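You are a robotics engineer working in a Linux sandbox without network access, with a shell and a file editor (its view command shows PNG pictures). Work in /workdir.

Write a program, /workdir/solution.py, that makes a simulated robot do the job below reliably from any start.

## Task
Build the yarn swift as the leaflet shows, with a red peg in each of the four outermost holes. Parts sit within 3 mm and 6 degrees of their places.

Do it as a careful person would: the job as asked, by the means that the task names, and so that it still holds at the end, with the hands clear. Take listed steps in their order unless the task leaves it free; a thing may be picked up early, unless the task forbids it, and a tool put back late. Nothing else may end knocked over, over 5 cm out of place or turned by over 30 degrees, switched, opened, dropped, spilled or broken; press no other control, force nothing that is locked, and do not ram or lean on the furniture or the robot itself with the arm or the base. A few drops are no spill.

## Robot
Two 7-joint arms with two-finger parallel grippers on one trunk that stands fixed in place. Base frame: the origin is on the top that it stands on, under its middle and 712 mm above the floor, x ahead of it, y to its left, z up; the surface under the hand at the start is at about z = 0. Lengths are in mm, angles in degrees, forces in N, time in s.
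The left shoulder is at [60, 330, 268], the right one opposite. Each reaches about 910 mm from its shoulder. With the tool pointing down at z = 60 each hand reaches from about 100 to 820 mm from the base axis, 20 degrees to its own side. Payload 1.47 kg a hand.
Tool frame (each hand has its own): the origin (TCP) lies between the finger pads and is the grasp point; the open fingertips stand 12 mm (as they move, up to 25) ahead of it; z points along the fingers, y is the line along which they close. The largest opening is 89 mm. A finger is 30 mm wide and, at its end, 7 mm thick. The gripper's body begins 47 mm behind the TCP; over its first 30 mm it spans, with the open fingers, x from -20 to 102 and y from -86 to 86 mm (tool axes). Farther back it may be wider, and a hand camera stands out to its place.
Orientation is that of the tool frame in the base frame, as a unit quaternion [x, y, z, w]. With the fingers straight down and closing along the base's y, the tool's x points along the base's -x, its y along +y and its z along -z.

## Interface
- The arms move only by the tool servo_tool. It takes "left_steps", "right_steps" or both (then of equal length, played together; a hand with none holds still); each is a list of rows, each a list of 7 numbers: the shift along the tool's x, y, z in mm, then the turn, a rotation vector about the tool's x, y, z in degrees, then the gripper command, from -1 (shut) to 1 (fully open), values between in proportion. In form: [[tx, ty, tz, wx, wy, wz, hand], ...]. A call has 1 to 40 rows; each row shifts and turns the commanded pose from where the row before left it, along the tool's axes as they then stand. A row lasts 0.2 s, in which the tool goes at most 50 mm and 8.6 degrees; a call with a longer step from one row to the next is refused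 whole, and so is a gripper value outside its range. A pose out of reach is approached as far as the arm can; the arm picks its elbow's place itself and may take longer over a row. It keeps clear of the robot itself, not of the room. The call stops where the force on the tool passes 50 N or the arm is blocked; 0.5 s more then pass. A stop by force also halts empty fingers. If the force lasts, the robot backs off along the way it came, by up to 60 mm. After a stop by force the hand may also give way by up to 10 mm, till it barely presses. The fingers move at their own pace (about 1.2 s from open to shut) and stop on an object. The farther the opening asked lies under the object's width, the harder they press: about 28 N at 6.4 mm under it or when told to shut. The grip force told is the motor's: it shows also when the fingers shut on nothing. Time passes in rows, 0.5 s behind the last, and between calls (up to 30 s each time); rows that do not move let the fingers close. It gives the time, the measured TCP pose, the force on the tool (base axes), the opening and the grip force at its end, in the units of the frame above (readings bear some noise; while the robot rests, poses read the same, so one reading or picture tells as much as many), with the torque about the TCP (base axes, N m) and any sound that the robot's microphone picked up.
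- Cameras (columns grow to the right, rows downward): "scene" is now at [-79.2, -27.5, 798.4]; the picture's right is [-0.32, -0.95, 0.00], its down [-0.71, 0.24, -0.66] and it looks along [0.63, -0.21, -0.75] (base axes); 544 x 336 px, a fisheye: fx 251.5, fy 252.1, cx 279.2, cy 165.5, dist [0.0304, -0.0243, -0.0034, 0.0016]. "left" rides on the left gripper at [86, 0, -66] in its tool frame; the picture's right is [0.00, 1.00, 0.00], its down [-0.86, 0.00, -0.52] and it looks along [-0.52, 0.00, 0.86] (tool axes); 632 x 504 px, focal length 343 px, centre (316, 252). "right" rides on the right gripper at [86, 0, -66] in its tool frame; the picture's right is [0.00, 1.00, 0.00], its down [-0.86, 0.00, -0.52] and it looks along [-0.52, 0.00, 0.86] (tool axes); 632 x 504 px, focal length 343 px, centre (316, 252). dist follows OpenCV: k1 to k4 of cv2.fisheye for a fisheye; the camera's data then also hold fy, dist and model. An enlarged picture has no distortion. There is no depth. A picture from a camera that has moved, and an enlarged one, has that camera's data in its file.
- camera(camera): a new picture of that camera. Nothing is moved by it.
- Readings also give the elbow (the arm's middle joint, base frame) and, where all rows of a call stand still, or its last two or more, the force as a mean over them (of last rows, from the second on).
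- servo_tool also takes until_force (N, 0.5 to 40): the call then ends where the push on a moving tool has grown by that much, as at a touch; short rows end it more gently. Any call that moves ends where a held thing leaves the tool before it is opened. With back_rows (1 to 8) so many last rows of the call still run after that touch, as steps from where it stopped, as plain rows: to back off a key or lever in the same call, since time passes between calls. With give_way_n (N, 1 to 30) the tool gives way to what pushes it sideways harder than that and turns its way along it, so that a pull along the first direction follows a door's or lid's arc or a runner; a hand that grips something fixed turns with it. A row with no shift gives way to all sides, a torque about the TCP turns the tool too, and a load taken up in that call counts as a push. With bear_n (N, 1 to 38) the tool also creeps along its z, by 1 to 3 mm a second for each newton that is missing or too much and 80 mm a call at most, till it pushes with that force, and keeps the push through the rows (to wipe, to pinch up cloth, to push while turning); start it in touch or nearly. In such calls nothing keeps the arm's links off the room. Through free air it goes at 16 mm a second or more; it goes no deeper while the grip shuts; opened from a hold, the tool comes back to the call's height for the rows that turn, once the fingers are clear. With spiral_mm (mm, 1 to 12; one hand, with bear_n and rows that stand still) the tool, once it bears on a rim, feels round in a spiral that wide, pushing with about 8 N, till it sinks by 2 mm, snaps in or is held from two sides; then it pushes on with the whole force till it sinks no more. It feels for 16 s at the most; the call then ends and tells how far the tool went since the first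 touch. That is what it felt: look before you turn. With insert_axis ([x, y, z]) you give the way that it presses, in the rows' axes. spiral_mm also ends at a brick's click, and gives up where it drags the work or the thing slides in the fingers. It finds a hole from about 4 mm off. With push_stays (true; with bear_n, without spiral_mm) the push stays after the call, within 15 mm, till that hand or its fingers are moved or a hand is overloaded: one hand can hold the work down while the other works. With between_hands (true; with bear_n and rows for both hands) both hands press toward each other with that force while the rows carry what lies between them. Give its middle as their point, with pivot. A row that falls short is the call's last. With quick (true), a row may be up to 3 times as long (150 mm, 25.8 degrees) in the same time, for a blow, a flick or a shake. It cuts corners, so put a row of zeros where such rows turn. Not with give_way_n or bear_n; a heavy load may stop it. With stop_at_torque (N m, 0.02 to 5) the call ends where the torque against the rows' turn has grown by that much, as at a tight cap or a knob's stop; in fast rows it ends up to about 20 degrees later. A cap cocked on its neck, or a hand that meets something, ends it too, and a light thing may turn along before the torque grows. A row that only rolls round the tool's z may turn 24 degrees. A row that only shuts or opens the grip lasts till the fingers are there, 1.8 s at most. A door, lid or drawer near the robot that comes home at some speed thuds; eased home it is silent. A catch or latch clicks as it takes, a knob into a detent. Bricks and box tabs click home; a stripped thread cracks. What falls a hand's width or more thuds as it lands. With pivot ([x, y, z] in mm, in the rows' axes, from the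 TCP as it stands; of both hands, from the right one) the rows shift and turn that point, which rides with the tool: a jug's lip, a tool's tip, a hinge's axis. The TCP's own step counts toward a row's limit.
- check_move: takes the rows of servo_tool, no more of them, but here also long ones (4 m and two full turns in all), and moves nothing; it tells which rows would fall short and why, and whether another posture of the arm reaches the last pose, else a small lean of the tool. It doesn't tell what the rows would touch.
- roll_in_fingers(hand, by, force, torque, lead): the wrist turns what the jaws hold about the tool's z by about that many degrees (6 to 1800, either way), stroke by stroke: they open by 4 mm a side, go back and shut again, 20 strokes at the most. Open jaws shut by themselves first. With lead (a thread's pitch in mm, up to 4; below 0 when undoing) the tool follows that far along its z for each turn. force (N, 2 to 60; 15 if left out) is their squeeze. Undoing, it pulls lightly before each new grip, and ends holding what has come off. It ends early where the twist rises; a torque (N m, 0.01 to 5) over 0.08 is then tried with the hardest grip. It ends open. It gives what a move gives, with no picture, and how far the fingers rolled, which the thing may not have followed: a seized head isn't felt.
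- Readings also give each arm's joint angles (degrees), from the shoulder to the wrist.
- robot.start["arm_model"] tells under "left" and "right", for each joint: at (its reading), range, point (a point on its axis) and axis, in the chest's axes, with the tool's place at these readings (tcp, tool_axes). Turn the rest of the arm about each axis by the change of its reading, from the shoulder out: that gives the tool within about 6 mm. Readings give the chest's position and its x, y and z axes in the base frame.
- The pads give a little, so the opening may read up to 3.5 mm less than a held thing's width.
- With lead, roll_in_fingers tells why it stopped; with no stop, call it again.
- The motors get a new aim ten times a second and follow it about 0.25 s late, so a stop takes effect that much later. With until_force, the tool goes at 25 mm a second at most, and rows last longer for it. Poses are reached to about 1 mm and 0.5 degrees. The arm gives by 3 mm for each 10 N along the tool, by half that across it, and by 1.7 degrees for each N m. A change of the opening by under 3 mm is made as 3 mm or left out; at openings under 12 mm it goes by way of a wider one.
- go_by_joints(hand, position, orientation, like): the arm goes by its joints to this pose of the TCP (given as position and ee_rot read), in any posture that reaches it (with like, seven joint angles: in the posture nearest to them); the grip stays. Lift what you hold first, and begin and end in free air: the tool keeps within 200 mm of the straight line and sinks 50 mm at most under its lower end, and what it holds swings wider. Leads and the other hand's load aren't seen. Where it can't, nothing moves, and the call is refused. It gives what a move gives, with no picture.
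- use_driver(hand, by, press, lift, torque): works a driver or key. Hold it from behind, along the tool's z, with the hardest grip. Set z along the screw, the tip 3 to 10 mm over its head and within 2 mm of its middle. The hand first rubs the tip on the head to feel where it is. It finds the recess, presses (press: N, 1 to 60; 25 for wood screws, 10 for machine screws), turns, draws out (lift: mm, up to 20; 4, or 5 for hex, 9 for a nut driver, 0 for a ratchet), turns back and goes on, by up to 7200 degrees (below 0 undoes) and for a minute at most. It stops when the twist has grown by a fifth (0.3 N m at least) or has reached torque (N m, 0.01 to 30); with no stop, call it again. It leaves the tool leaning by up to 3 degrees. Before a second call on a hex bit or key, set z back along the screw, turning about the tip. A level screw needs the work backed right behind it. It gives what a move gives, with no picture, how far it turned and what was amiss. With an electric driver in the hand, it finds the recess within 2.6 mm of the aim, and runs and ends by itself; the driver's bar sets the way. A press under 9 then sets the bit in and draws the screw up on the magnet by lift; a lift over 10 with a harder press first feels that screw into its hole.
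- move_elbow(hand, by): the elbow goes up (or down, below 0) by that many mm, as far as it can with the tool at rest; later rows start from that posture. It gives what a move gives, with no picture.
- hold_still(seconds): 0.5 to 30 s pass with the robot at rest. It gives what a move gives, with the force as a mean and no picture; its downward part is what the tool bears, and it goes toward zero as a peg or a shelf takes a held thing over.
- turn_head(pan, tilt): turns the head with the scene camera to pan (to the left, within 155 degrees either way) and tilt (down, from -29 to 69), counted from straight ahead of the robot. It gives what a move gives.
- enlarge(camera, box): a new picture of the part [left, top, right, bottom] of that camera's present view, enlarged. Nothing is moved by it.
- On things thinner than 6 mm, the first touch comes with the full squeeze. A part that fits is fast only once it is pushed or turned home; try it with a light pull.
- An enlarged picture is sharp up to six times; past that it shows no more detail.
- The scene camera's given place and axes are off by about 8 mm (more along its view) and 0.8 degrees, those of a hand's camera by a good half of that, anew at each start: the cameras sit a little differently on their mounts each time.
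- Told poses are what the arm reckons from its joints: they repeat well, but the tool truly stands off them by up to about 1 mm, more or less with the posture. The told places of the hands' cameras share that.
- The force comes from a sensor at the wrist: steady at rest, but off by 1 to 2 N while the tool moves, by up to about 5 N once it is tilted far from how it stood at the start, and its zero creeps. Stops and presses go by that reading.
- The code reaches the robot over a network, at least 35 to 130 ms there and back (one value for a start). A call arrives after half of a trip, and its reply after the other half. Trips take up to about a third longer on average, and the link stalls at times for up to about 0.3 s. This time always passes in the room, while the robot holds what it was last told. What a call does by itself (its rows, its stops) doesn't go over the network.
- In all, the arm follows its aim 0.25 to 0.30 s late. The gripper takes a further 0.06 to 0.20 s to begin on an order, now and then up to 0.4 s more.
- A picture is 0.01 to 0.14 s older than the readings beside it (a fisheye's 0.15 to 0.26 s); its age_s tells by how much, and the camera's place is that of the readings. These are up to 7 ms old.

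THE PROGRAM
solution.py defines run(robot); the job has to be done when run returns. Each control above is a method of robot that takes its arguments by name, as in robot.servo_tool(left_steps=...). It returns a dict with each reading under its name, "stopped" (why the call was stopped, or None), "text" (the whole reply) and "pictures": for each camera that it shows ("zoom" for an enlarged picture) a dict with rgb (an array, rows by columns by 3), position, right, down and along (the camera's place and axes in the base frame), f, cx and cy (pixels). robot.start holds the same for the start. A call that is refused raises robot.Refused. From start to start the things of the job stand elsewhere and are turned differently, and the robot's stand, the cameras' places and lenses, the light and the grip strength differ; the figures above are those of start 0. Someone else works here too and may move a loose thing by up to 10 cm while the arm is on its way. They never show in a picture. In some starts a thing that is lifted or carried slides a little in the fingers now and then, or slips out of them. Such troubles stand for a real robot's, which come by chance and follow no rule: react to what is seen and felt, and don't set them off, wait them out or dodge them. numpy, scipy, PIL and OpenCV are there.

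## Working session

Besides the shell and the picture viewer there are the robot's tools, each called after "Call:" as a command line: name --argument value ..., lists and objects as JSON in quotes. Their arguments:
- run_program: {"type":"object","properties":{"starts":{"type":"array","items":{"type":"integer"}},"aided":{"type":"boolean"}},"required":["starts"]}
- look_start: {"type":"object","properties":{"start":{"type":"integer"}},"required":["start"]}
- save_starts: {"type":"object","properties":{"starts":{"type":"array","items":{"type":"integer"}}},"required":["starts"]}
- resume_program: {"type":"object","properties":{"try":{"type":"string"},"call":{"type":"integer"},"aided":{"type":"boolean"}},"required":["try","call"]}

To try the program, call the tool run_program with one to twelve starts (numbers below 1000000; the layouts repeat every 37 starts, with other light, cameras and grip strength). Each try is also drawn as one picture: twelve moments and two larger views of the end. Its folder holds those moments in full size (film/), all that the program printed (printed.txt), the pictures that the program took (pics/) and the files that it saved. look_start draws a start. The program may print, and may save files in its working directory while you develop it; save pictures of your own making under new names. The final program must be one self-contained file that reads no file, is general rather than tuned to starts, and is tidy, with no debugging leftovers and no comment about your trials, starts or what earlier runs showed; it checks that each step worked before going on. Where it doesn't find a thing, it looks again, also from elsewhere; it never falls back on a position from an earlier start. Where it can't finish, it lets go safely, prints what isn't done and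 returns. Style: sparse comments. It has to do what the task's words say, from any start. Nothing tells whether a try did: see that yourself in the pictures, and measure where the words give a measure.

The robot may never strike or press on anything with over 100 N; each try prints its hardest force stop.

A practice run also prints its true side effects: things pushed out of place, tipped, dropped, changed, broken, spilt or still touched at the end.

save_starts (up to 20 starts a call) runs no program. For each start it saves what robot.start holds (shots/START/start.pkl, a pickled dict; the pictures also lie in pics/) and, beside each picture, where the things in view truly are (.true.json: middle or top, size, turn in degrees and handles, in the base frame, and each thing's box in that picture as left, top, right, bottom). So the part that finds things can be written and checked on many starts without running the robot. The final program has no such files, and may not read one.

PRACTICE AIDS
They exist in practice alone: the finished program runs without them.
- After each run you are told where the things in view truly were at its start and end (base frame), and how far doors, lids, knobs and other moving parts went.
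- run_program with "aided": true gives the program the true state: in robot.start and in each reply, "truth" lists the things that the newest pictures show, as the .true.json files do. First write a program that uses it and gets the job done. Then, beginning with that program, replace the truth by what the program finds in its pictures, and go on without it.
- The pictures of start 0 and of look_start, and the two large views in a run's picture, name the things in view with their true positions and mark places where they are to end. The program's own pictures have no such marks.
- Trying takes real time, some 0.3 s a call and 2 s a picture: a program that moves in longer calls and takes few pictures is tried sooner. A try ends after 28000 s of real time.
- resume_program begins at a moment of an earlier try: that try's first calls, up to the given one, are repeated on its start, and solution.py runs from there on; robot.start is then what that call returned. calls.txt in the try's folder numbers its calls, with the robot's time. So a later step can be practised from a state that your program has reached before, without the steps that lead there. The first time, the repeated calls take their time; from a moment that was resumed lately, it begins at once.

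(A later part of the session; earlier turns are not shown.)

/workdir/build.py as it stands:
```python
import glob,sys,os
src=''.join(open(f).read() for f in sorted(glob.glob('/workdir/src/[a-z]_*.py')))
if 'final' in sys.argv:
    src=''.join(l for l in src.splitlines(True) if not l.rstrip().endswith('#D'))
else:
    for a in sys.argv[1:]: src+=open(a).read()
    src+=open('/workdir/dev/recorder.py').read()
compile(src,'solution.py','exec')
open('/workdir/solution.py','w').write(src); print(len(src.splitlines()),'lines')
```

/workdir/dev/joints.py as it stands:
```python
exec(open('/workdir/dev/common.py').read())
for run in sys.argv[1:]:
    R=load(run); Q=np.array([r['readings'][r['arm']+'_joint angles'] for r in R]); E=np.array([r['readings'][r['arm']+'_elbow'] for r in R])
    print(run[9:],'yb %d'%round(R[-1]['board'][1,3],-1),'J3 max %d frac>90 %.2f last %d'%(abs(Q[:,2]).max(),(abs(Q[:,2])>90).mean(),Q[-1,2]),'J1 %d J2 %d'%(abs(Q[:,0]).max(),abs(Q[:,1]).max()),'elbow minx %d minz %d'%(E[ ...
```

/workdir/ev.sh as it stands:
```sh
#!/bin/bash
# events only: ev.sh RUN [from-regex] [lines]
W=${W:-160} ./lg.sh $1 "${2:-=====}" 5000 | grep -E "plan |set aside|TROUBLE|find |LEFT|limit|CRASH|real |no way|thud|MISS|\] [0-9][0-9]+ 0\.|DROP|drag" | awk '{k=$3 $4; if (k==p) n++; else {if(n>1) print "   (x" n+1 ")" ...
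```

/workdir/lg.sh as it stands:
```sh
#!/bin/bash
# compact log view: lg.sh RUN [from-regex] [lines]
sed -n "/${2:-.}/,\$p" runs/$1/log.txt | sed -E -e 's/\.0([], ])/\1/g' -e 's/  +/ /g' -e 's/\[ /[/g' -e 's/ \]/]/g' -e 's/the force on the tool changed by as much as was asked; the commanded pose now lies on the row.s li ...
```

Call:
run_program --starts '[58,48,49,63,64,67]' --aided true

```text
start 58: the program ran to its end; ended at 673 s after 444 calls; force stops 0; side effects: none; picture: runs/043_start58/film.png
truly, at the start (base frame, mm): swift cross foot middle [418.0, 156.0, 17.0], turned -156.0 degrees; swift spindle middle [255.0, 150.0, 50.0], turned -90.0 degrees; swift collar middle [269.0, 87.0, 17.0], turned -105.0 degrees; plain swift arm middle [158.0, -55.0, 15.0], turned -100.0 degrees; teal swift arm middle [163.0, -511.0, 15.0], turned 91.0 degrees; swift peg middle [255.0, -380.0, 53.0], turned -90.0 degrees; swift peg middle [255.0, -465.0, 53.0], turned -90.0 degrees; swift peg middle [345.0, -380.0, 53.0], turned -90.0 degrees; swift peg middle [345.0, -465.0, 53.0], turned -90.0 degrees; twine roll middle [624.0, -133.0, 246.0], turned -90.0 degrees; twine roll middle [624.0, -133.0, 322.0], turned -90.0 degrees; felt pen middle [612.0, 105.0, 302.0], turned 50.0 degrees; felt pen middle [629.0, 87.0, 295.0], turned -165.0 degrees; felt pen middle [625.0, 101.0, 298.0], turned -103.0 degrees; felt pen middle [612.0, 120.0, 302.0], turned -99.0 degrees; jute pouch middle [635.0, 107.0, 310.0], turned -90.0 degrees
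truly, at the end (base frame, mm): swift cross foot middle [285.0, -150.0, 18.0], turned 180.0 degrees; swift spindle middle [285.0, -150.0, 54.0], turned -120.0 degrees; swift collar middle [285.0, -150.0, 41.0], turned -128.0 degrees; plain swift arm middle [285.0, -150.0, 61.0], turned 135.0 degrees; teal swift arm middle [285.0, -149.0, 61.0], turned -135.0 degrees; swift peg middle [402.0, -33.0, 101.0], turned -30.0 degrees; swift peg middle [169.0, -32.0, 101.0], turned 15.0 degrees; swift peg middle [168.0, -265.0, 101.0], turned 161.0 degrees; swift peg middle [401.0, -267.0, 101.0], turned -61.0 degrees; felt pen middle [613.0, 136.0, 298.0], turned -100.0 degrees; felt pen middle [612.0, 120.0, 302.0], turned -99.0 degrees; felt pen middle [612.0, 105.0, 302.0], turned 50.0 degrees; felt pen middle [612.0, 76.0, 298.0], turned 56.0 degrees; jute pouch middle [635.0, 107.0, 310.0], turned -90.0 degrees; sealed crayon case middle [625.0, 337.0, 422.0], turned -90.0 degrees; paper towel roll middle [590.0, 633.0, 302.0], turned 90.0 degrees
Looking again: stopped in row 7 (right hand): the held thing left the tool; the commanded pose is now the measured one
The yarn swift is built.

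start 48: the program ran to its end; ended at 519 s after 351 calls; force stops 0; side effects: none; picture: runs/043_start48/film.png
truly, at the start (base frame, mm): swift cross foot middle [387.0, 44.0, 18.0], turned -166.0 degrees; swift spindle middle [255.0, 50.0, 50.0], turned -90.0 degrees; swift collar middle [341.0, -76.0, 17.0], turned -164.0 degrees; plain swift arm middle [150.0, -55.0, 15.0], turned -90.0 degrees; teal swift arm middle [127.0, -571.0, 15.0], turned -71.0 degrees; swift peg middle [255.0, -480.0, 53.0], turned -90.0 degrees; swift peg middle [255.0, -565.0, 53.0], turned -90.0 degrees; swift peg middle [345.0, -480.0, 53.0], turned -90.0 degrees; swift peg middle [345.0, -565.0, 53.0], turned -90.0 degrees; jute pouch middle [635.0, 7.0, 310.0], turned -90.0 degrees; twine roll middle [624.0, -233.0, 246.0], turned -90.0 degrees; yarn swift leaflet middle [510.0, -250.0, 133.0], turned -90.0 degrees; twine roll middle [624.0, -233.0, 322.0], turned -90.0 degrees; twine roll middle [624.0, -297.0, 246.0], turned -90.0 degrees; big clear tub middle [624.0, -297.0, 296.0], turned -90.0 degrees; twine roll middle [624.0, -297.0, 322.0], turned -90.0 degrees
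truly, at the end (base frame, mm): swift cross foot middle [285.0, -249.0, 18.0], turned 180.0 degrees; swift spindle middle [285.0, -250.0, 54.0], turned -133.0 degrees; swift collar middle [285.0, -250.0, 41.0], turned 172.0 degrees; plain swift arm middle [285.0, -249.0, 61.0], turned 134.0 degrees; teal swift arm middle [285.0, -250.0, 61.0], turned 44.0 degrees; swift peg middle [403.0, -134.0, 101.0], turned -15.0 degrees; swift peg middle [170.0, -132.0, 101.0], turned 30.0 degrees; swift peg middle [401.0, -367.0, 101.0], turned -61.0 degrees; felt pen middle [612.0, 20.0, 302.0], turned -99.0 degrees; felt pen middle [612.0, 5.0, 302.0], turned 50.0 degrees; felt pen middle [612.0, -24.0, 298.0], turned 56.0 degrees; felt pen middle [629.0, -13.0, 295.0], turned -165.0 degrees; paper towel roll middle [590.0, 533.0, 302.0], turned 90.0 degrees; jute pouch middle [635.0, 7.0, 310.0], turned -90.0 degrees; sealed crayon case middle [625.0, 237.0, 422.0], turned -90.0 degrees; twine roll middle [624.0, -233.0, 322.0], turned -90.0 degrees
truly, parts that move: left socket flap turns from 0 (shut) to 95 (open) degrees: -0 at the start, -0 to -0 on the way, -0 at the end
The yarn swift is built.

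start 49: the program ran to its end; ended at 555 s after 388 calls; force stops 0; side effects: none; picture: runs/043_start49/film.png
truly, at the start (base frame, mm): swift cross foot middle [365.0, 110.0, 18.0], turned -90.0 degrees; swift spindle middle [255.0, 150.0, 50.0], turned -90.0 degrees; swift collar middle [205.0, 167.0, 17.0], turned 67.0 degrees; plain swift arm middle [150.0, 45.0, 15.0], turned -90.0 degrees; teal swift arm middle [209.0, -173.0, 15.0], turned -91.0 degrees; swift peg middle [255.0, -380.0, 53.0], turned -90.0 degrees; swift peg middle [255.0, -465.0, 53.0], turned -90.0 degrees; swift peg middle [345.0, -380.0, 53.0], turned -90.0 degrees; swift peg middle [345.0, -465.0, 53.0], turned -90.0 degrees; twine roll middle [623.0, -133.0, 246.0], turned -90.0 degrees; yarn swift leaflet middle [510.0, -150.0, 133.0], turned -90.0 degrees; twine roll middle [623.0, -133.0, 322.0], turned -90.0 degrees; twine roll middle [623.0, -197.0, 246.0], turned -90.0 degrees; coloured pencil middle [610.0, -521.0, 308.0], turned -146.0 degrees; coloured pencil middle [610.0, -501.0, 308.0], turned -133.0 degrees; jute pouch middle [635.0, 107.0, 310.0], turned -90.0 degrees
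truly, at the end (base frame, mm): swift cross foot middle [285.0, -150.0, 18.0], turned -180.0 degrees; swift spindle middle [284.0, -149.0, 54.0], turned -120.0 degrees; swift collar middle [284.0, -149.0, 41.0], turned 32.0 degrees; plain swift arm middle [284.0, -149.0, 61.0], turned 135.0 degrees; teal swift arm middle [285.0, -149.0, 61.0], turned -135.0 degrees; swift peg middle [401.0, -32.0, 101.0], turned -30.0 degrees; swift peg middle [167.0, -33.0, 101.0], turned 16.0 degrees; swift peg middle [169.0, -267.0, 101.0], turned -45.0 degrees; swift peg middle [401.0, -265.0, 101.0], turned -60.0 degrees; felt pen middle [613.0, 136.0, 298.0], turned -100.0 degrees; felt pen middle [612.0, 120.0, 302.0], turned -99.0 degrees; felt pen middle [612.0, 105.0, 302.0], turned 50.0 degrees; felt pen middle [612.0, 76.0, 298.0], turned 56.0 degrees; felt pen middle [629.0, 87.0, 295.0], turned -165.0 degrees; jute pouch middle [635.0, 107.0, 310.0], turned -90.0 degrees; sealed crayon case middle [625.0, 336.0, 422.0], turned -90.0 degrees
The yarn swift is built.

start 63: the program ran to its end; ended at 491 s after 356 calls; force stops 0; side effects: none; picture: runs/043_start63/film.png
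truly, at the start (base frame, mm): swift cross foot middle [301.0, 136.0, 17.0], turned 179.0 degrees; swift collar middle [285.0, 2.0, 17.0], turned 122.0 degrees; plain swift arm middle [150.0, -55.0, 15.0], turned -90.0 degrees; teal swift arm middle [178.0, -528.0, 15.0], turned -80.0 degrees; swift peg middle [255.0, -480.0, 53.0], turned -90.0 degrees; swift peg middle [255.0, -565.0, 53.0], turned -90.0 degrees; swift peg middle [345.0, -480.0, 53.0], turned -90.0 degrees; swift peg middle [345.0, -565.0, 53.0], turned -90.0 degrees; jute pouch middle [635.0, 7.0, 310.0], turned -90.0 degrees; twine roll middle [623.0, -233.0, 246.0], turned -90.0 degrees; twine roll middle [623.0, -233.0, 322.0], turned -90.0 degrees; yarn swift leaflet middle [510.0, -250.0, 133.0], turned -90.0 degrees; twine roll middle [623.0, -297.0, 246.0], turned -90.0 degrees; big clear tub middle [623.0, -297.0, 296.0], turned -90.0 degrees; twine roll middle [623.0, -297.0, 322.0], turned -90.0 degrees; big tub lid middle [623.0, -297.0, 394.0], turned -90.0 degrees
truly, at the end (base frame, mm): swift cross foot middle [285.0, -250.0, 18.0], turned -180.0 degrees; swift spindle middle [285.0, -250.0, 54.0], turned -135.0 degrees; swift collar middle [285.0, -251.0, 41.0], turned 87.0 degrees; plain swift arm middle [284.0, -250.0, 61.0], turned 135.0 degrees; teal swift arm middle [284.0, -250.0, 61.0], turned 45.0 degrees; swift peg middle [400.0, -133.0, 101.0], turned -29.0 degrees; swift peg middle [167.0, -133.0, 101.0], turned 15.0 degrees; swift peg middle [401.0, -366.0, 101.0], turned -60.0 degrees; felt pen middle [612.0, 20.0, 302.0], turned -99.0 degrees; felt pen middle [612.0, 5.0, 302.0], turned 50.0 degrees; felt pen middle [612.0, -24.0, 298.0], turned 56.0 degrees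; paper towel roll middle [590.0, 533.0, 302.0], turned 90.0 degrees; jute pouch middle [635.0, 7.0, 310.0], turned -90.0 degrees; sealed crayon case middle [625.0, 236.0, 422.0], turned -90.0 degrees; twine roll middle [623.0, -233.0, 322.0], turned -90.0 degrees; twine roll middle [623.0, -233.0, 246.0], turned -90.0 degrees
truly, parts that move: left socket flap turns from 0 (shut) to 95 (open) degrees: -0 at the start, -0 to -0 on the way, -0 at the end
The yarn swift is built.

start 64: the program ran to its end; ended at 547 s after 373 calls; force stops 0; side effects: none; picture: runs/043_start64/film.png
truly, at the start (base frame, mm): swift cross foot middle [377.0, 211.0, 17.0], turned -86.0 degrees; swift spindle middle [255.0, 150.0, 50.0], turned -90.0 degrees; swift collar middle [246.0, 89.0, 17.0], turned 101.0 degrees; plain swift arm middle [150.0, 45.0, 15.0], turned -90.0 degrees; teal swift arm middle [171.0, -465.0, 15.0], turned -98.0 degrees; swift peg middle [255.0, -380.0, 53.0], turned -90.0 degrees; swift peg middle [255.0, -465.0, 53.0], turned -90.0 degrees; swift peg middle [345.0, -380.0, 53.0], turned -90.0 degrees; felt pen middle [612.0, 76.0, 298.0], turned 56.0 degrees; twine roll middle [623.0, -133.0, 322.0], turned -90.0 degrees; felt pen middle [612.0, 105.0, 302.0], turned 50.0 degrees; twine roll middle [623.0, -133.0, 246.0], turned -90.0 degrees; felt pen middle [612.0, 120.0, 302.0], turned -99.0 degrees; felt pen middle [613.0, 136.0, 298.0], turned -100.0 degrees; jute pouch middle [635.0, 107.0, 310.0], turned -90.0 degrees; twine roll middle [623.0, -197.0, 322.0], turned -90.0 degrees
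truly, at the end (base frame, mm): swift cross foot middle [285.0, -150.0, 18.0], turned -180.0 degrees; swift spindle middle [284.0, -150.0, 54.0], turned -120.0 degrees; swift collar middle [285.0, -150.0, 41.0], turned 60.0 degrees; plain swift arm middle [285.0, -150.0, 61.0], turned 135.0 degrees; teal swift arm middle [284.0, -150.0, 61.0], turned 45.0 degrees; swift peg middle [400.0, -34.0, 102.0], turned -30.0 degrees; swift peg middle [168.0, -34.0, 101.0], turned 16.0 degrees; swift peg middle [167.0, -268.0, 100.0], turned -45.0 degrees; swift peg middle [401.0, -267.0, 101.0], turned -60.0 degrees; felt pen middle [613.0, 136.0, 298.0], turned -100.0 degrees; felt pen middle [612.0, 120.0, 302.0], turned -99.0 degrees; felt pen middle [612.0, 105.0, 302.0], turned 50.0 degrees; felt pen middle [612.0, 76.0, 298.0], turned 56.0 degrees; felt pen middle [629.0, 87.0, 295.0], turned -165.0 degrees; jute pouch middle [635.0, 107.0, 310.0], turned -90.0 degrees; sealed crayon case middle [625.0, 336.0, 422.0], turned -90.0 degrees
Looking again: the collar isn't where it was seen
The yarn swift is built.

start 67: the program ran to its end; ended at 531 s after 398 calls; force stops 0; side effects: none; picture: runs/043_start67/film.png
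truly, at the start (base frame, mm): swift cross foot middle [416.0, 194.0, 17.0], turned -169.0 degrees; swift collar middle [211.0, 242.0, 15.0], turned -115.0 degrees; plain swift arm middle [150.0, 45.0, 15.0], turned -90.0 degrees; teal swift arm middle [175.0, -461.0, 15.0], turned -102.0 degrees; swift peg middle [255.0, -380.0, 53.0], turned -90.0 degrees; swift peg middle [255.0, -465.0, 53.0], turned -90.0 degrees; swift peg middle [345.0, -380.0, 53.0], turned -90.0 degrees; swift peg middle [345.0, -465.0, 53.0], turned -90.0 degrees; yarn swift leaflet middle [510.0, -150.0, 133.0], turned -90.0 degrees; big clear tub middle [624.0, -197.0, 296.0], turned -90.0 degrees; twine roll middle [624.0, -197.0, 322.0], turned -90.0 degrees; twine roll middle [624.0, -197.0, 246.0], turned -90.0 degrees; big tub lid middle [624.0, -197.0, 394.0], turned -90.0 degrees; jute pouch middle [635.0, 107.0, 310.0], turned -90.0 degrees; twine roll middle [624.0, -261.0, 322.0], turned -90.0 degrees; swift bottom foot middle [285.0, -150.0, 18.0], turned -90.0 degrees
truly, at the end (base frame, mm): swift cross foot middle [285.0, -150.0, 18.0], turned 180.0 degrees; swift spindle middle [285.0, -150.0, 54.0], turned -120.0 degrees; swift collar middle [285.0, -150.0, 41.0], turned -101.0 degrees; plain swift arm middle [285.0, -150.0, 61.0], turned 135.0 degrees; teal swift arm middle [286.0, -150.0, 61.0], turned 45.0 degrees; swift peg middle [402.0, -33.0, 101.0], turned -30.0 degrees; swift peg middle [169.0, -33.0, 101.0], turned 15.0 degrees; swift peg middle [168.0, -266.0, 101.0], turned -45.0 degrees; swift peg middle [401.0, -267.0, 101.0], turned -61.0 degrees; felt pen middle [613.0, 136.0, 298.0], turned -100.0 degrees; felt pen middle [612.0, 120.0, 302.0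], turned -99.0 degrees; felt pen middle [612.0, 105.0, 302.0], turned 50.0 degrees; felt pen middle [612.0, 76.0, 298.0], turned 56.0 degrees; felt pen middle [629.0, 87.0, 295.0], turned -165.0 degrees; jute pouch middle [635.0, 107.0, 310.0], turned -90.0 degrees; sealed crayon case middle [625.0, 337.0, 422.0], turned -90.0 degrees
Looking again: there is no way to the collar
The yarn swift is built.
```

```bash
cd /workdir && timeout 300 python dev/joints.py $(ls runs | grep ^043_); for r in 58 48 49 63 64 67; do echo == $r; grep -E "unw" runs/043_start$r/log.txt | cut -c1-90; done; W=230 ./ev.sh 043_start67; grep -n "OUT OF\|check" runs/043_start*/log.txt | cut -c1-250 | head -30
```

```text
48 yb -250 J3 max 165 frac>90 0.02 last 28 J1 145 J2 81 elbow minx -132 minz 339 first [-43. -13.   4.]
49 yb -150 J3 max 157 frac>90 0.02 last 13 J1 126 J2 62 elbow minx -146 minz 451 first [-28. -21.   5.]
58 yb -150 J3 max 172 frac>90 0.02 last 17 J1 136 J2 62 elbow minx -167 minz 450 first [-41. -24.  12.]
63 yb -250 J3 max 175 frac>90 0.02 last 25 J1 156 J2 81 elbow minx -134 minz 340 first [-43. -12.   4.]
64 yb -150 J3 max 161 frac>90 0.02 last 21 J1 129 J2 66 elbow minx -162 minz 407 first [-33. -21.   7.]
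67 yb -150 J3 max 170 frac>90 0.02 last 23 J1 132 J2 62 elbow minx -162 minz 444 first [-41. -23.  13.]
== 58
[31 73] unwind [-81.9, -0.2, 136.7, 100.0, 0.2, 79.7, -0.1]
[33 78] unwound [53.3, -19.3, 1.4, 119.6, 0.6, 79.6, -0.4]
[289 422] unwind [43.7, 0.0, 11.4, 100.3, -0.1, 79.6, 0.2]
[291 425] unwound [53.4, -19.4, 1.3, 119.8, 0.3, 79.3, -0.2]
== 48
[31 73] unwind [-78.5, -0.2, 133.5, 100.1, 0.1, 79.8, 0.2]
[33 77] unwound [53.2, -19.4, 1.5, 119.8, 0.5, 79.5, -0.4]
== 49
[31 73] unwind [-81.9, -0.2, 137.0, 100.2, -0.2, 79.8, 0.4]
[33 78] unwound [53.5, -19.5, 1.4, 119.8, 0.3, 79.4, -0.2]
== 63
[31 71] unwind [-70.5, -0.5, 125.3, 99.9, 0.4, 80.0, -0.1]
[33 75] unwound [52.9, -19.4, 1.8, 119.8, 0.6, 79.5, -0.7]
== 64
[31 73] unwind [-81.3, -0.4, 135.9, 100.0, 0.4, 79.8, 0.0]
[33 78] unwound [53.4, -19.4, 1.2, 119.7, 0.5, 79.6, -0.5]
== 67
[31 70] unwind [-77.7, -0.4, 132.3, 100.0, 0.3, 79.8, -0.1]
[33 74] unwound [53.2, -19.4, 1.5, 119.7, 0.5, 79.6, -0.5]
[34 74] plan cross foot 1.3 0 24 [0. 0. 30.] [58.7 603.7 33.1 -47.9 2.5 1.3] [44.6 255.7 32.6 -44.6 -0. 0.] z 108
[66 110] plan spindle 0 0 24 [0. 0. 50.] [67.9 517.7 82.8 7.1 0. 0.2] [38.7 288. 86.2 6.4 -0. -0.] z 133
[79 126] MISS spindle [27 28] 1 0.83 [0.3 0.5 0.5 -0.1 0.2 0.] T [254 150 99] -90.0/0 e[0.4 -0. 0.9]
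[83 131] MISS spindle [29 30] 1 0.84 [0.3 -0. 0.1 0.3 -0.1 0.] T [285 -149 104] -120.0/0 e[0.3 -0.4 -0.2]
[98 145] plan collar 1.9 0 24 [0. 0. 30.] [75.3 593.6 34.1 1.7 -1.1 -3.8] [38.7 286.5 60.1 6.4 1.7 -14.9] z 64
[107 147] no way
[107 147] TROUBLE there is no way to the collar
[129 163] plan collar 3.1 24 24 [0. 0. 30.] [75.2 594.6 33.9 -104.7 12.6 7.4] [38.3 288.5 60.9 -53.4 12. 8.9] z 64
[165 216] plan plain arm 1.3 0 24 [0. 0. 30.] [77.8 423.1 32.2 12.3 0.1 0.2] [31.1 294.5 78.5 -76.1 -0. 0.] z 172
[194 253] plan teal arm 3.8 0 24 [0. 0. 30.] [-58.2 201.8 35.8 -44.1 10.4 10.9] [39.3 328.7 81.7 5.2 -1.4 14.9] z 226
[222 292] MISS teal arm [87 88] 1 0.87 [0. -0. 0. -0.1 0. 0.] T [285 -150 61] 45.0/0 e[0.2 -0.7 -0.2]
[228 297] plan peg 0.7 0 24 [0.1 -0.1 45.] [-14.5 201.3 85. -0.5 0.1 0.5] [41. 452.6 134.1 4.2 -0. 0.] z 205
[252 339] MISS peg [101 102] 1 0.95 [-0.2 -0.2 -0.6 0.1 -0.1 0.] T [402 -33 110] -30.0/0 e[-0.6 -1.2 -0.8]
[267 353] plan peg 1.9 0 24 [0.1 0.1 45.] [-10. 289.1 86. -5. 1.1 15.1] [30.3 125.2 135.3 -0.4 0.1 15.] z 176
[284 373] MISS peg [115 116] 1 0.90 [-0.7 -0.4 -0.7 0. -0.1 0.] T [168 -266 146] -45.0/0 e[-0.9 -0.4 -0.4]
[287 376] MISS peg [117 118] 1 0.92 [-0.4 -0.2 -0.2 0.3 -0.5 0.] T [168 -267 120] -45.0/0 e[-0.1 -0. -0.5]
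[309 407] plan peg 0 0 24 [-0. 0.1 45.] [-34.8 237.2 86. 4.8 -0.2 -0.2] [70.1 314.6 133.5 5.3 -0. -0.] z 206
[344 462] plan peg 0 0 24 [0.1 0. 45.] [-25.4 315.4 86.3 25.4 -0.2 0.4] [10.5 349.4 135. 19.9 -0. 0.] z 131
[398 530] real 713 cpu 57 pictures 169
runs/043_start67/log.txt:66:[100 147]    .check right hand would fall short: row 14, 15 (row 14: the arm would meet the other arm; short by 25.0 mm and 2.0 degrees; another posture of the arm reache
runs/043_start67/log.txt:67:[101 147]    .check right hand would fall short: row 9, 10 (row 9: the arm would meet the other arm; short by 21.0 mm and 2.0 degrees; another posture of the arm reaches 
runs/043_start67/log.txt:68:[102 147]    .check right hand would fall short: row 9, 10 (row 9: the arm would meet the other arm; short by 30.0 mm and 2.0 degrees; another posture of the arm reaches 
runs/043_start67/log.txt:69:[103 147]    .check right hand would fall short: row 10, 11 (row 10: the arm would meet the other arm; short by 17.0 mm and 1.0 degrees; another posture of the arm reache
runs/043_start67/log.txt:70:[104 147]    .check right hand would fall short: row 10, 11 (row 10: the arm would meet the other arm; short by 36.0 mm and 2.0 degrees; another posture of the arm reache
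runs/043_start67/log.txt:71:[105 147]    .check right hand would fall short: row 12, 13 (row 12: the arm would meet the other arm; short by 44.0 mm and 2.0 degrees; another posture of the arm reache
runs/043_start67/log.txt:72:[106 147]    .check right hand would fall short: row 9, 10 (row 9: the arm would meet the other arm; short by 26.0 mm and 4.0 degrees; another posture of the arm reaches 
runs/043_start67/log.txt:73:[107 147]    .check right hand would fall short: row 9, 10 (row 9: the arm would meet the other arm; short by 21.0 mm and 4.0 degrees; another posture of the arm reaches 
runs/043_start67/log.txt:88:[123 163]    .check right hand would fall short: row 13, 14, 15, 16, 17 (row 13: the arm would meet the other arm; short by 147.0 mm and 0.0 degrees; another posture of t
runs/043_start67/log.txt:89:[124 163]    .check right hand would fall short: row 13, 14 (row 13: the arm would meet the other arm; short by 147.0 mm and 0.0 degrees; another posture of the arm reach
runs/043_start67/log.txt:90:[125 163]    .check right hand would fall short: row 13, 14, 15, 16 (row 13: the arm would meet the other arm; short by 131.0 mm and 0.0 degrees; another posture of the a
runs/043_start67/log.txt:91:[126 163]    .check right hand would fall short: row 13, 14 (row 13: the arm would meet the other arm; short by 131.0 mm and 0.0 degrees; another posture of the arm reach
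runs/043_start67/log.txt:92:[127 163]    .check right hand would fall short: row 14 (row 14: the arm is stretched; short by 27.0 mm and 1.0 degrees; another posture of the arm reaches the last pose)
runs/043_start67/log.txt:93:[128 163]    .check right hand would fall short: row 14 (row 14: the arm is stretched; short by 27.0 mm and 1.0 degrees; another posture of the arm reaches the last pose)
```

View /workdir/runs/043_start48/film.png

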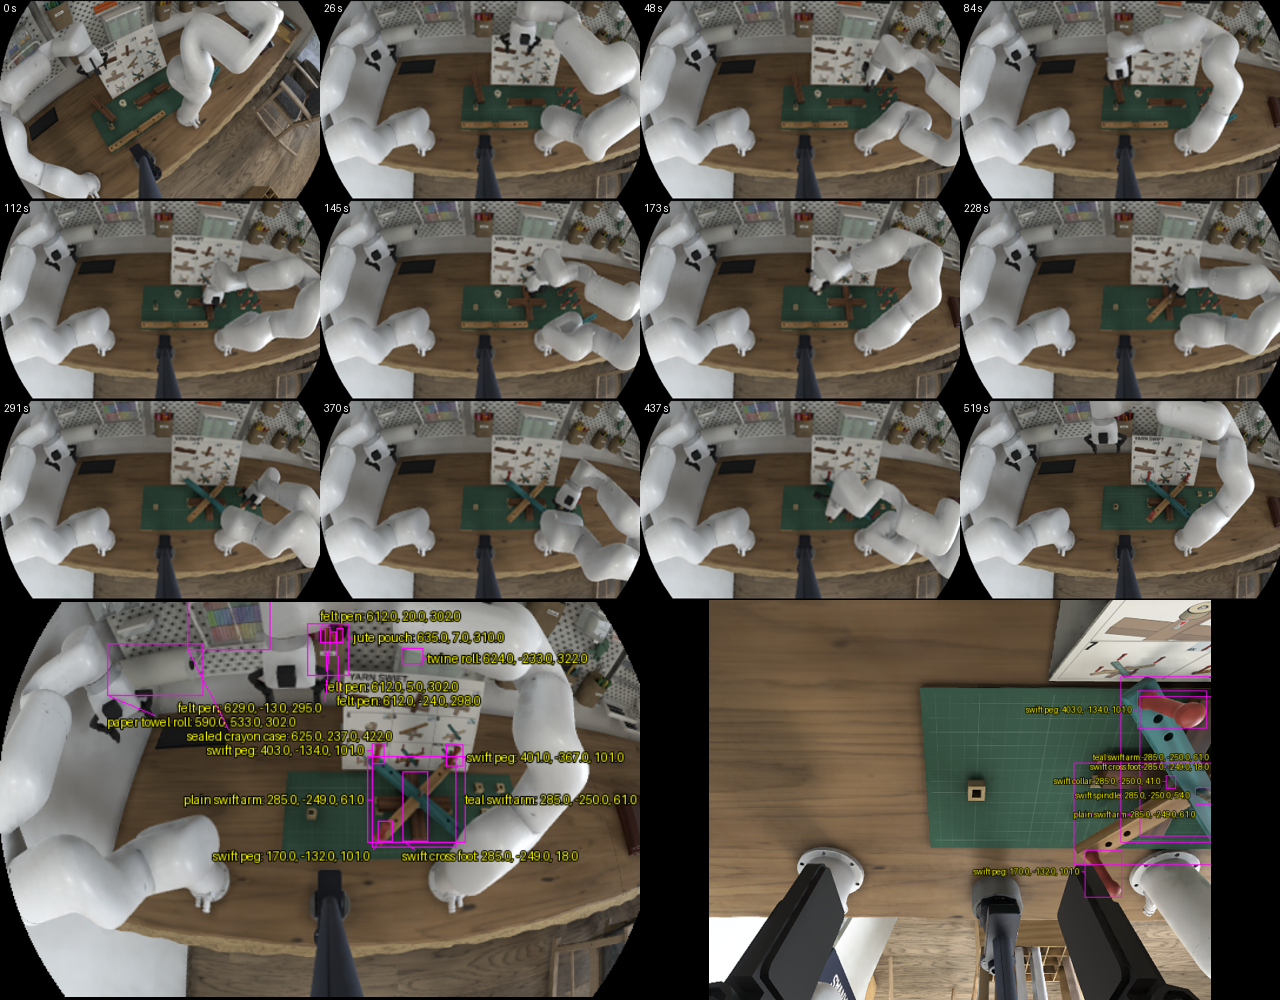

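```bash
cd /workdir && rm -rf src_bak7 && cp -r src src_bak7 && python build.py final && grep -nE "note\(|truth|#D|pickle|open\(" solution.py; awk 'length>100' solution.py; python -m pyflakes solution.py 2>&1 | head; cat src/a_geometry.py src/b_shapes.py
```

```text
1939 lines
python3.13: No module named pyflakes
"""Builds the yarn swift: cross foot, spindle, collar, plain arm, teal arm, four pegs.

Poses are 4x4 matrices in the base frame; lengths are in mm, angles in degrees.
"""
import itertools
from collections import namedtuple
from contextlib import suppress
from functools import cache, cached_property

import cv2
import numpy as np
from scipy.spatial.transform import Rotation


# ---------------------------------------------------------------- geometry

def frame(axes, origin):
    T = np.eye(4)
    T[:3, :3], T[:3, 3] = axes, origin
    return T


def shift(x=0.0, y=0.0, z=0.0):
    return frame(np.eye(3), (x, y, z))


def turn(x=0.0, y=0.0, z=0.0):
    return twist((0, 0, 0, x, y, z))


def twist(v):
    return frame(cv2.Rodrigues(np.radians(np.array(v[3:6], float)))[0], v[:3])


def swung(centre, yaw):
    return shift(*centre) @ turn(z=yaw) @ shift(*-centre)


def untwist(T):
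    return np.r_[T[:3, 3], Rotation.from_matrix(T[:3, :3]).as_rotvec(degrees=True)]


def inv(T):
    return frame(T[:3, :3].T, -T[:3, :3].T @ T[:3, 3])


def apply(T, points):
    return np.asarray(points) @ np.swapaxes(T[..., :3, :3], -1, -2) + (
        T[:3, 3] if T.ndim == 2 else T[..., None, :3, 3])


def norm(v):
    return np.sqrt(np.einsum("...i,...i->...", v, v))


def unit(v):
    return v / np.maximum(norm(v), 1e-9)[..., None]


def wrap(angle, period=360.0):
    return (angle + period / 2) % period - period / 2


def heading(v):
    return np.degrees(np.arctan2(v[1], v[0]))


def angle(a, b):
    return np.degrees(np.arccos(np.clip(np.dot(a, b), -1, 1)))


def spread(low, high, pitch):
    n = max(1, int(round(abs(high - low) / pitch)))
    return low + (high - low) * (np.arange(n) + 0.5) / n


UP = np.array([0.0, 0.0, 1.0])


class Solid:
    """A box, or a cylinder along its z."""

    def __init__(self, pose, half, is_round=False):
        self.pose, self.half, self.is_round = pose, np.array(half, float), is_round

    def moved(self, T):
        return Solid(T @ self.pose, self.half, self.is_round)

    def grown(self, by):
        return Solid(self.pose, self.half + by, self.is_round)

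    def distance(self, points):
        q = np.abs(apply(inv(self.pose), points))
        if self.is_round:
            q = np.stack([norm(q[..., :2]), q[..., 2]], -1) - self.half[1:]
        else:
            q = q - self.half
        return norm(np.maximum(q, 0)) + np.minimum(q.max(-1), 0)

    def hides(self, points, eye, grow=0.0):
        to_local = inv(self.pose)
        e = apply(to_local, eye)
        d = apply(to_local, points) - e + 1e-7
        half = self.half + grow
        a, b = (-half - e) / d, (half - e) / d
        near, far = np.minimum(a, b), np.maximum(a, b)
        if self.is_round:
            dd = norm(d[..., :2]) ** 2
            mid = -(d[..., :2] @ e[:2]) / dd
            root = mid ** 2 - (e[:2] @ e[:2] - half[0] ** 2) / dd
            root = np.sign(root) * np.sqrt(np.abs(root))
            near[..., :2], far[..., :2] = (mid - root)[..., None], (mid + root)[..., None]
        return np.maximum(near.max(-1), 0) < np.minimum(far.min(-1), 1)


def box(x, y, z):
    low, high = np.array([x, y, z], float).T
    return Solid(shift(*(low + high) / 2), np.abs(high - low) / 2)


def post(x, y, radius, z):
    return Solid(shift(x, y, (z[0] + z[1]) / 2), (radius, radius, abs(z[1] - z[0]) / 2), True)


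def surface(solid, pitch):
    """Points all over a solid, its edges included."""
    axes = [np.linspace(-h, h, int(np.ceil(2 * h / pitch)) + 1) for h in solid.half]
    grid = np.stack(np.meshgrid(*axes), -1).reshape(-1, 3)
    grid = grid[(np.abs(grid) > solid.half - 1e-6).any(1)]
    if solid.is_round:
        grid[:, :2] = unit(grid[:, :2]) * np.abs(grid[:, :2]).max(1)[:, None]
    return apply(solid.pose, grid)


# ---------------------------------------------------------------- the kit

X, Y, Z = np.eye(3)


def line_edge(a, b, first, second, pitch=4.0):
    """Samples of an edge: point, tangent and the normals of its two faces."""
    a, b = np.array(a, float), np.array(b, float)
    length = norm(b - a)
    return [(a + (b - a) * s / length, unit(b - a), first, second)
            for s in spread(1, length - 1, pitch)]


def ring_edge(centre, radius, normal, count=20):
    return [(centre + radius * (np.cos(a) * X + np.sin(a) * Y), np.cos(a) * Y - np.sin(a) * X,
             normal, normal) for a in np.arange(count) * 2 * np.pi / count]


def facing(edges, eye):
    sight = unit(eye - edges[:, 0])
    return np.einsum("nki,ni->nk", edges[:, 2:], sight)


class Shape:
    is_round, bright, axis = False, False, X

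    @cached_property
    def body(self):
        return np.vstack([surface(solid, 10) for solid in self.solids])


class Bar(Shape):
    """A bar along x with a half lap in its middle, open to +z (lap=1) or -z (lap=-1)."""

    def __init__(self, colour, size, lap, bore, peg_holes=()):
        self.colour, self.half, self.lap = colour, np.array(size) / 2, lap
        l, w, h = self.half
        gap, bevel = w + 0.4, 2.0
        top = lap * Z
        self.solids = [box((-l, -gap), (-w, w), (-h, h)), box((gap, l), (-w, w), (-h, h)),
                       box((-gap - 1, gap + 1), (-w, w), (0, -lap * h))]
        edges = []
        for s in (-1, 1):
            edges += line_edge((-l, s * w, -lap * h), (l, s * w, -lap * h), s * Y, -top)
            edges += line_edge((-gap, s * w, 0), (gap, s * w, 0), s * Y, top)
            edges += line_edge((s * gap, -w, 0), (s * gap, w, 0), top, top)
            x = s * (gap + bevel)
            edges += line_edge((x, -w, lap * h), (x, w, lap * h), top, top)
            for t in (-1, 1):
                edges += line_edge((x, t * w, lap * h), (s * l, t * w, lap * h), t * Y, top)
                edges += line_edge((s * l, -w, t * h), (s * l, w, t * h), s * X, t * Z, 2)
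                edges += line_edge((s * l, t * w, -h), (s * l, t * w, h), s * X, t * Y, 2)
                edges += line_edge((s * gap, t * w, 0), (s * gap, t * w, lap * (h - bevel)),
                                   -s * X, t * Y, 2)
        self.probes = np.array([e for e in edges if abs(e[0][0]) > gap + bevel][::4])
        self.core = np.outer(np.linspace(-0.85, 0.85, 6) * l, X)
        self.rests = [(np.eye(4), h)] * 3 + [(turn(x=90), w)]
        holes = [(0 * Z, bore / 2, top), (-h * top, bore / 2, -top)]
        holes += [(s * x * X + t * h * Z, 5.3, t * Z)
                  for x in peg_holes for s in (-1, 1) for t in (-1, 1)]
        for hole in holes:
            edges += ring_edge(*hole)
        self.edges = np.array(edges)
        self.holes = np.array([(centre, normal) for centre, _, normal in holes])

    def outline(self, eye):
        edges = self.edges[facing(self.edges, eye).max(1) > 0.05]
        hidden = np.any([s.hides(edges[:, 0], eye, -0.6) for s in self.solids], 0)
        return edges[~hidden, 0], edges[~hidden, 1]


class Turned(Shape):
    """A turned part along z, given by its profile of (radius, z) from the bottom up."""

    is_round, axis = True, Z

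    def __init__(self, colour, profile, solids, bore=0.0):
        self.colour, self.profile, self.solids = colour, np.array(profile, float), solids
        r, z = self.profile.T
        self.half = np.array([r.max(), r.max(), z.max()])
        closed = np.vstack([(0, z[0]), self.profile, (0, z[-1])])
        along = unit(np.diff(closed, axis=0))
        normals = along[:, ::-1] * (1, -1)
        rims = []
        for (radius, height), below, above in zip(self.profile, normals, normals[1:]):
            for point, tangent, _, _ in ring_edge(height * Z, radius, Z, int(12 + 2 * radius)):
                out = unit(point * (1, 1, 0))
                rims.append((point, tangent, below[0] * out + below[1] * Z,
                             above[0] * out + above[1] * Z))
        holes = [(z[0] * Z, -Z), (z[-1] * Z, Z)] if bore else []
        for centre, normal in holes:
            rims += ring_edge(centre, bore / 2, normal)
        self.holes = np.array(holes).reshape(-1, 2, 3)
        self.edges = np.array(rims)
        self.flanks = np.array([(*(a + (b - a) * s / norm(b - a)), *normal)
                                for a, b, normal in zip(self.profile, self.profile[1:], normals[1:])
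                                for s in spread(0, norm(b - a), 2.0) if normal[0] > 0.1])
        facets = [apply(turn(z=a), [(radius, 0, height), Z, (0.966, 0.259, 0), (0.966, -0.259, 0)])
                  for radius, height, _, _ in self.flanks[1::4] for a in range(0, 360, 30)]
        ends = self.edges[np.abs(self.edges[:, 0, 2]) > 0.85 * z.max()]
        self.probes = np.vstack([facets, ends[::2]])
        self.core = (np.array([e[0] for e in ring_edge(0 * Z, 14, Z, 6)]) if bore
                     else np.outer(np.linspace(-0.85, 0.85, 6) * z.max(), Z))
        self.rests = [(np.eye(4), z.max()), (turn(y=90), r.max())]

    def outline(self, eye):
        faces = facing(self.edges, eye)
        sharp = np.einsum("ni,ni->n", self.edges[:, 2], self.edges[:, 3])
        crease = (sharp < 0.6) | (sharp > 0.9999)
        rims = self.edges[(faces.max(1) > 0) & ((faces.min(1) < 0) | crease)]
        r, z, nr, nz = self.flanks.T
        cosine = (r - nz * (eye[2] - z) / nr) / max(norm(eye[:2]), 1e-6)
        seen = np.abs(cosine) < 1
        points, tangents = [rims[:, 0]], [rims[:, 1]]
        for side in (-1, 1):
            a = np.arctan2(eye[1], eye[0]) + side * np.arccos(np.clip(cosine, -1, 1))
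            points.append(np.stack([r * np.cos(a), r * np.sin(a), z], 1)[seen])
            tangents.append(np.stack([-nz * np.cos(a), -nz * np.sin(a), nr], 1)[seen])
        points, tangents = np.vstack(points), np.vstack(tangents)
        ray = points[:, None] + unit(eye - points)[:, None] * np.arange(1.5, 100, 2)[:, None]
        limit = np.interp(ray[..., 2], self.profile[:, 1], self.profile[:, 0], -1, -1)
        free = (norm(ray[..., :2]) > limit - 0.2).all(1)
        return points[free], tangents[free]


class Lines(Shape):
    """Fixed edges, or painted lines if bright."""

    def __init__(self, edges, bright=False):
        self.edges, self.bright = np.array(edges), bright

    def outline(self, eye):
        edges = self.edges[facing(self.edges, eye).max(1) > 0.05]
        return edges[:, 0], edges[:, 1]


def rectangle(x, y, half_x, half_y, z, pitch):
    corners = [(x + a * half_x, y + b * half_y, z) for a, b in ((1, 1), (1, -1), (-1, -1), (-1, 1))]
    return [e for i in range(4) for e in line_edge(corners[i - 1], corners[i], Z, Z, pitch)]


PEG_HOLES, PEG_SHOULDER = (105, 135, 165), -31
ARM_HEIGHT = 43  # over the middle of the feet
LAP_PLAY = 1.4  # how far one arm turns before it takes the other along
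TEAL_ROCK = 1.9  # how far the same play lets an end of the teal arm rest above or below level
BOTTOM_FOOT = Bar("brown", (220, 40, 24), 1, 13.3)
CROSS_FOOT = Bar("brown", (220, 40, 24), -1, 13.3)
PLAIN_ARM = Bar("beech", (360, 32, 18), 1, 13.4, PEG_HOLES)
TEAL_ARM = Bar("teal", (360, 32, 18), -1, 13.4, PEG_HOLES)
COLLAR = Turned("cream", [(19, -11), (20, -10), (20, 10), (19, 11)],
                [post(0, 0, 20, (-11, 11))], bore=13)
SPINDLE = Turned("steel", [(4.1, -44), (6, -41), (6, 34.3), (3.8, 44)], [post(0, 0, 6, (-44, 44))])
PEG = Turned("red", [(3.5, -46), (4.95, -43.5), (4.95, -31), (10, -31), (10, -26.5), (7.5, -17),
                     (7.5, 26), (11, 34.5), (10.7, 41), (4.2, 46)],
             [post(0, 0, 5, (-46, -31)), post(0, 0, 10, (-31, -22)), post(0, 0, 7.5, (-22, 30)),
              post(0, 0, 11, (30, 46))])

MAT_TOP = 6.0
MAT_EDGE = Lines(rectangle(0, 0, 140, 380, MAT_TOP, 6))
MAT_GRID = Lines([((x + d, y, MAT_TOP), X, Z, Z) for x in range(-120, 120, 20)
                  for y in range(-360, 361, 20) for d in (7, 13)] +
                 [((x, y + d, MAT_TOP), Y, Z, Z) for x in range(-120, 121, 20)
                  for y in range(-360, 360, 20) for d in (7, 13)], bright=True)
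JIG = shift(20, 0, 18) @ turn(z=90)
SPINDLE_STAND = shift(-10, 300, 50)
PEG_STANDS = [shift(x, y, 53) for y in (-230, -315) for x in (-10, 80)]
```

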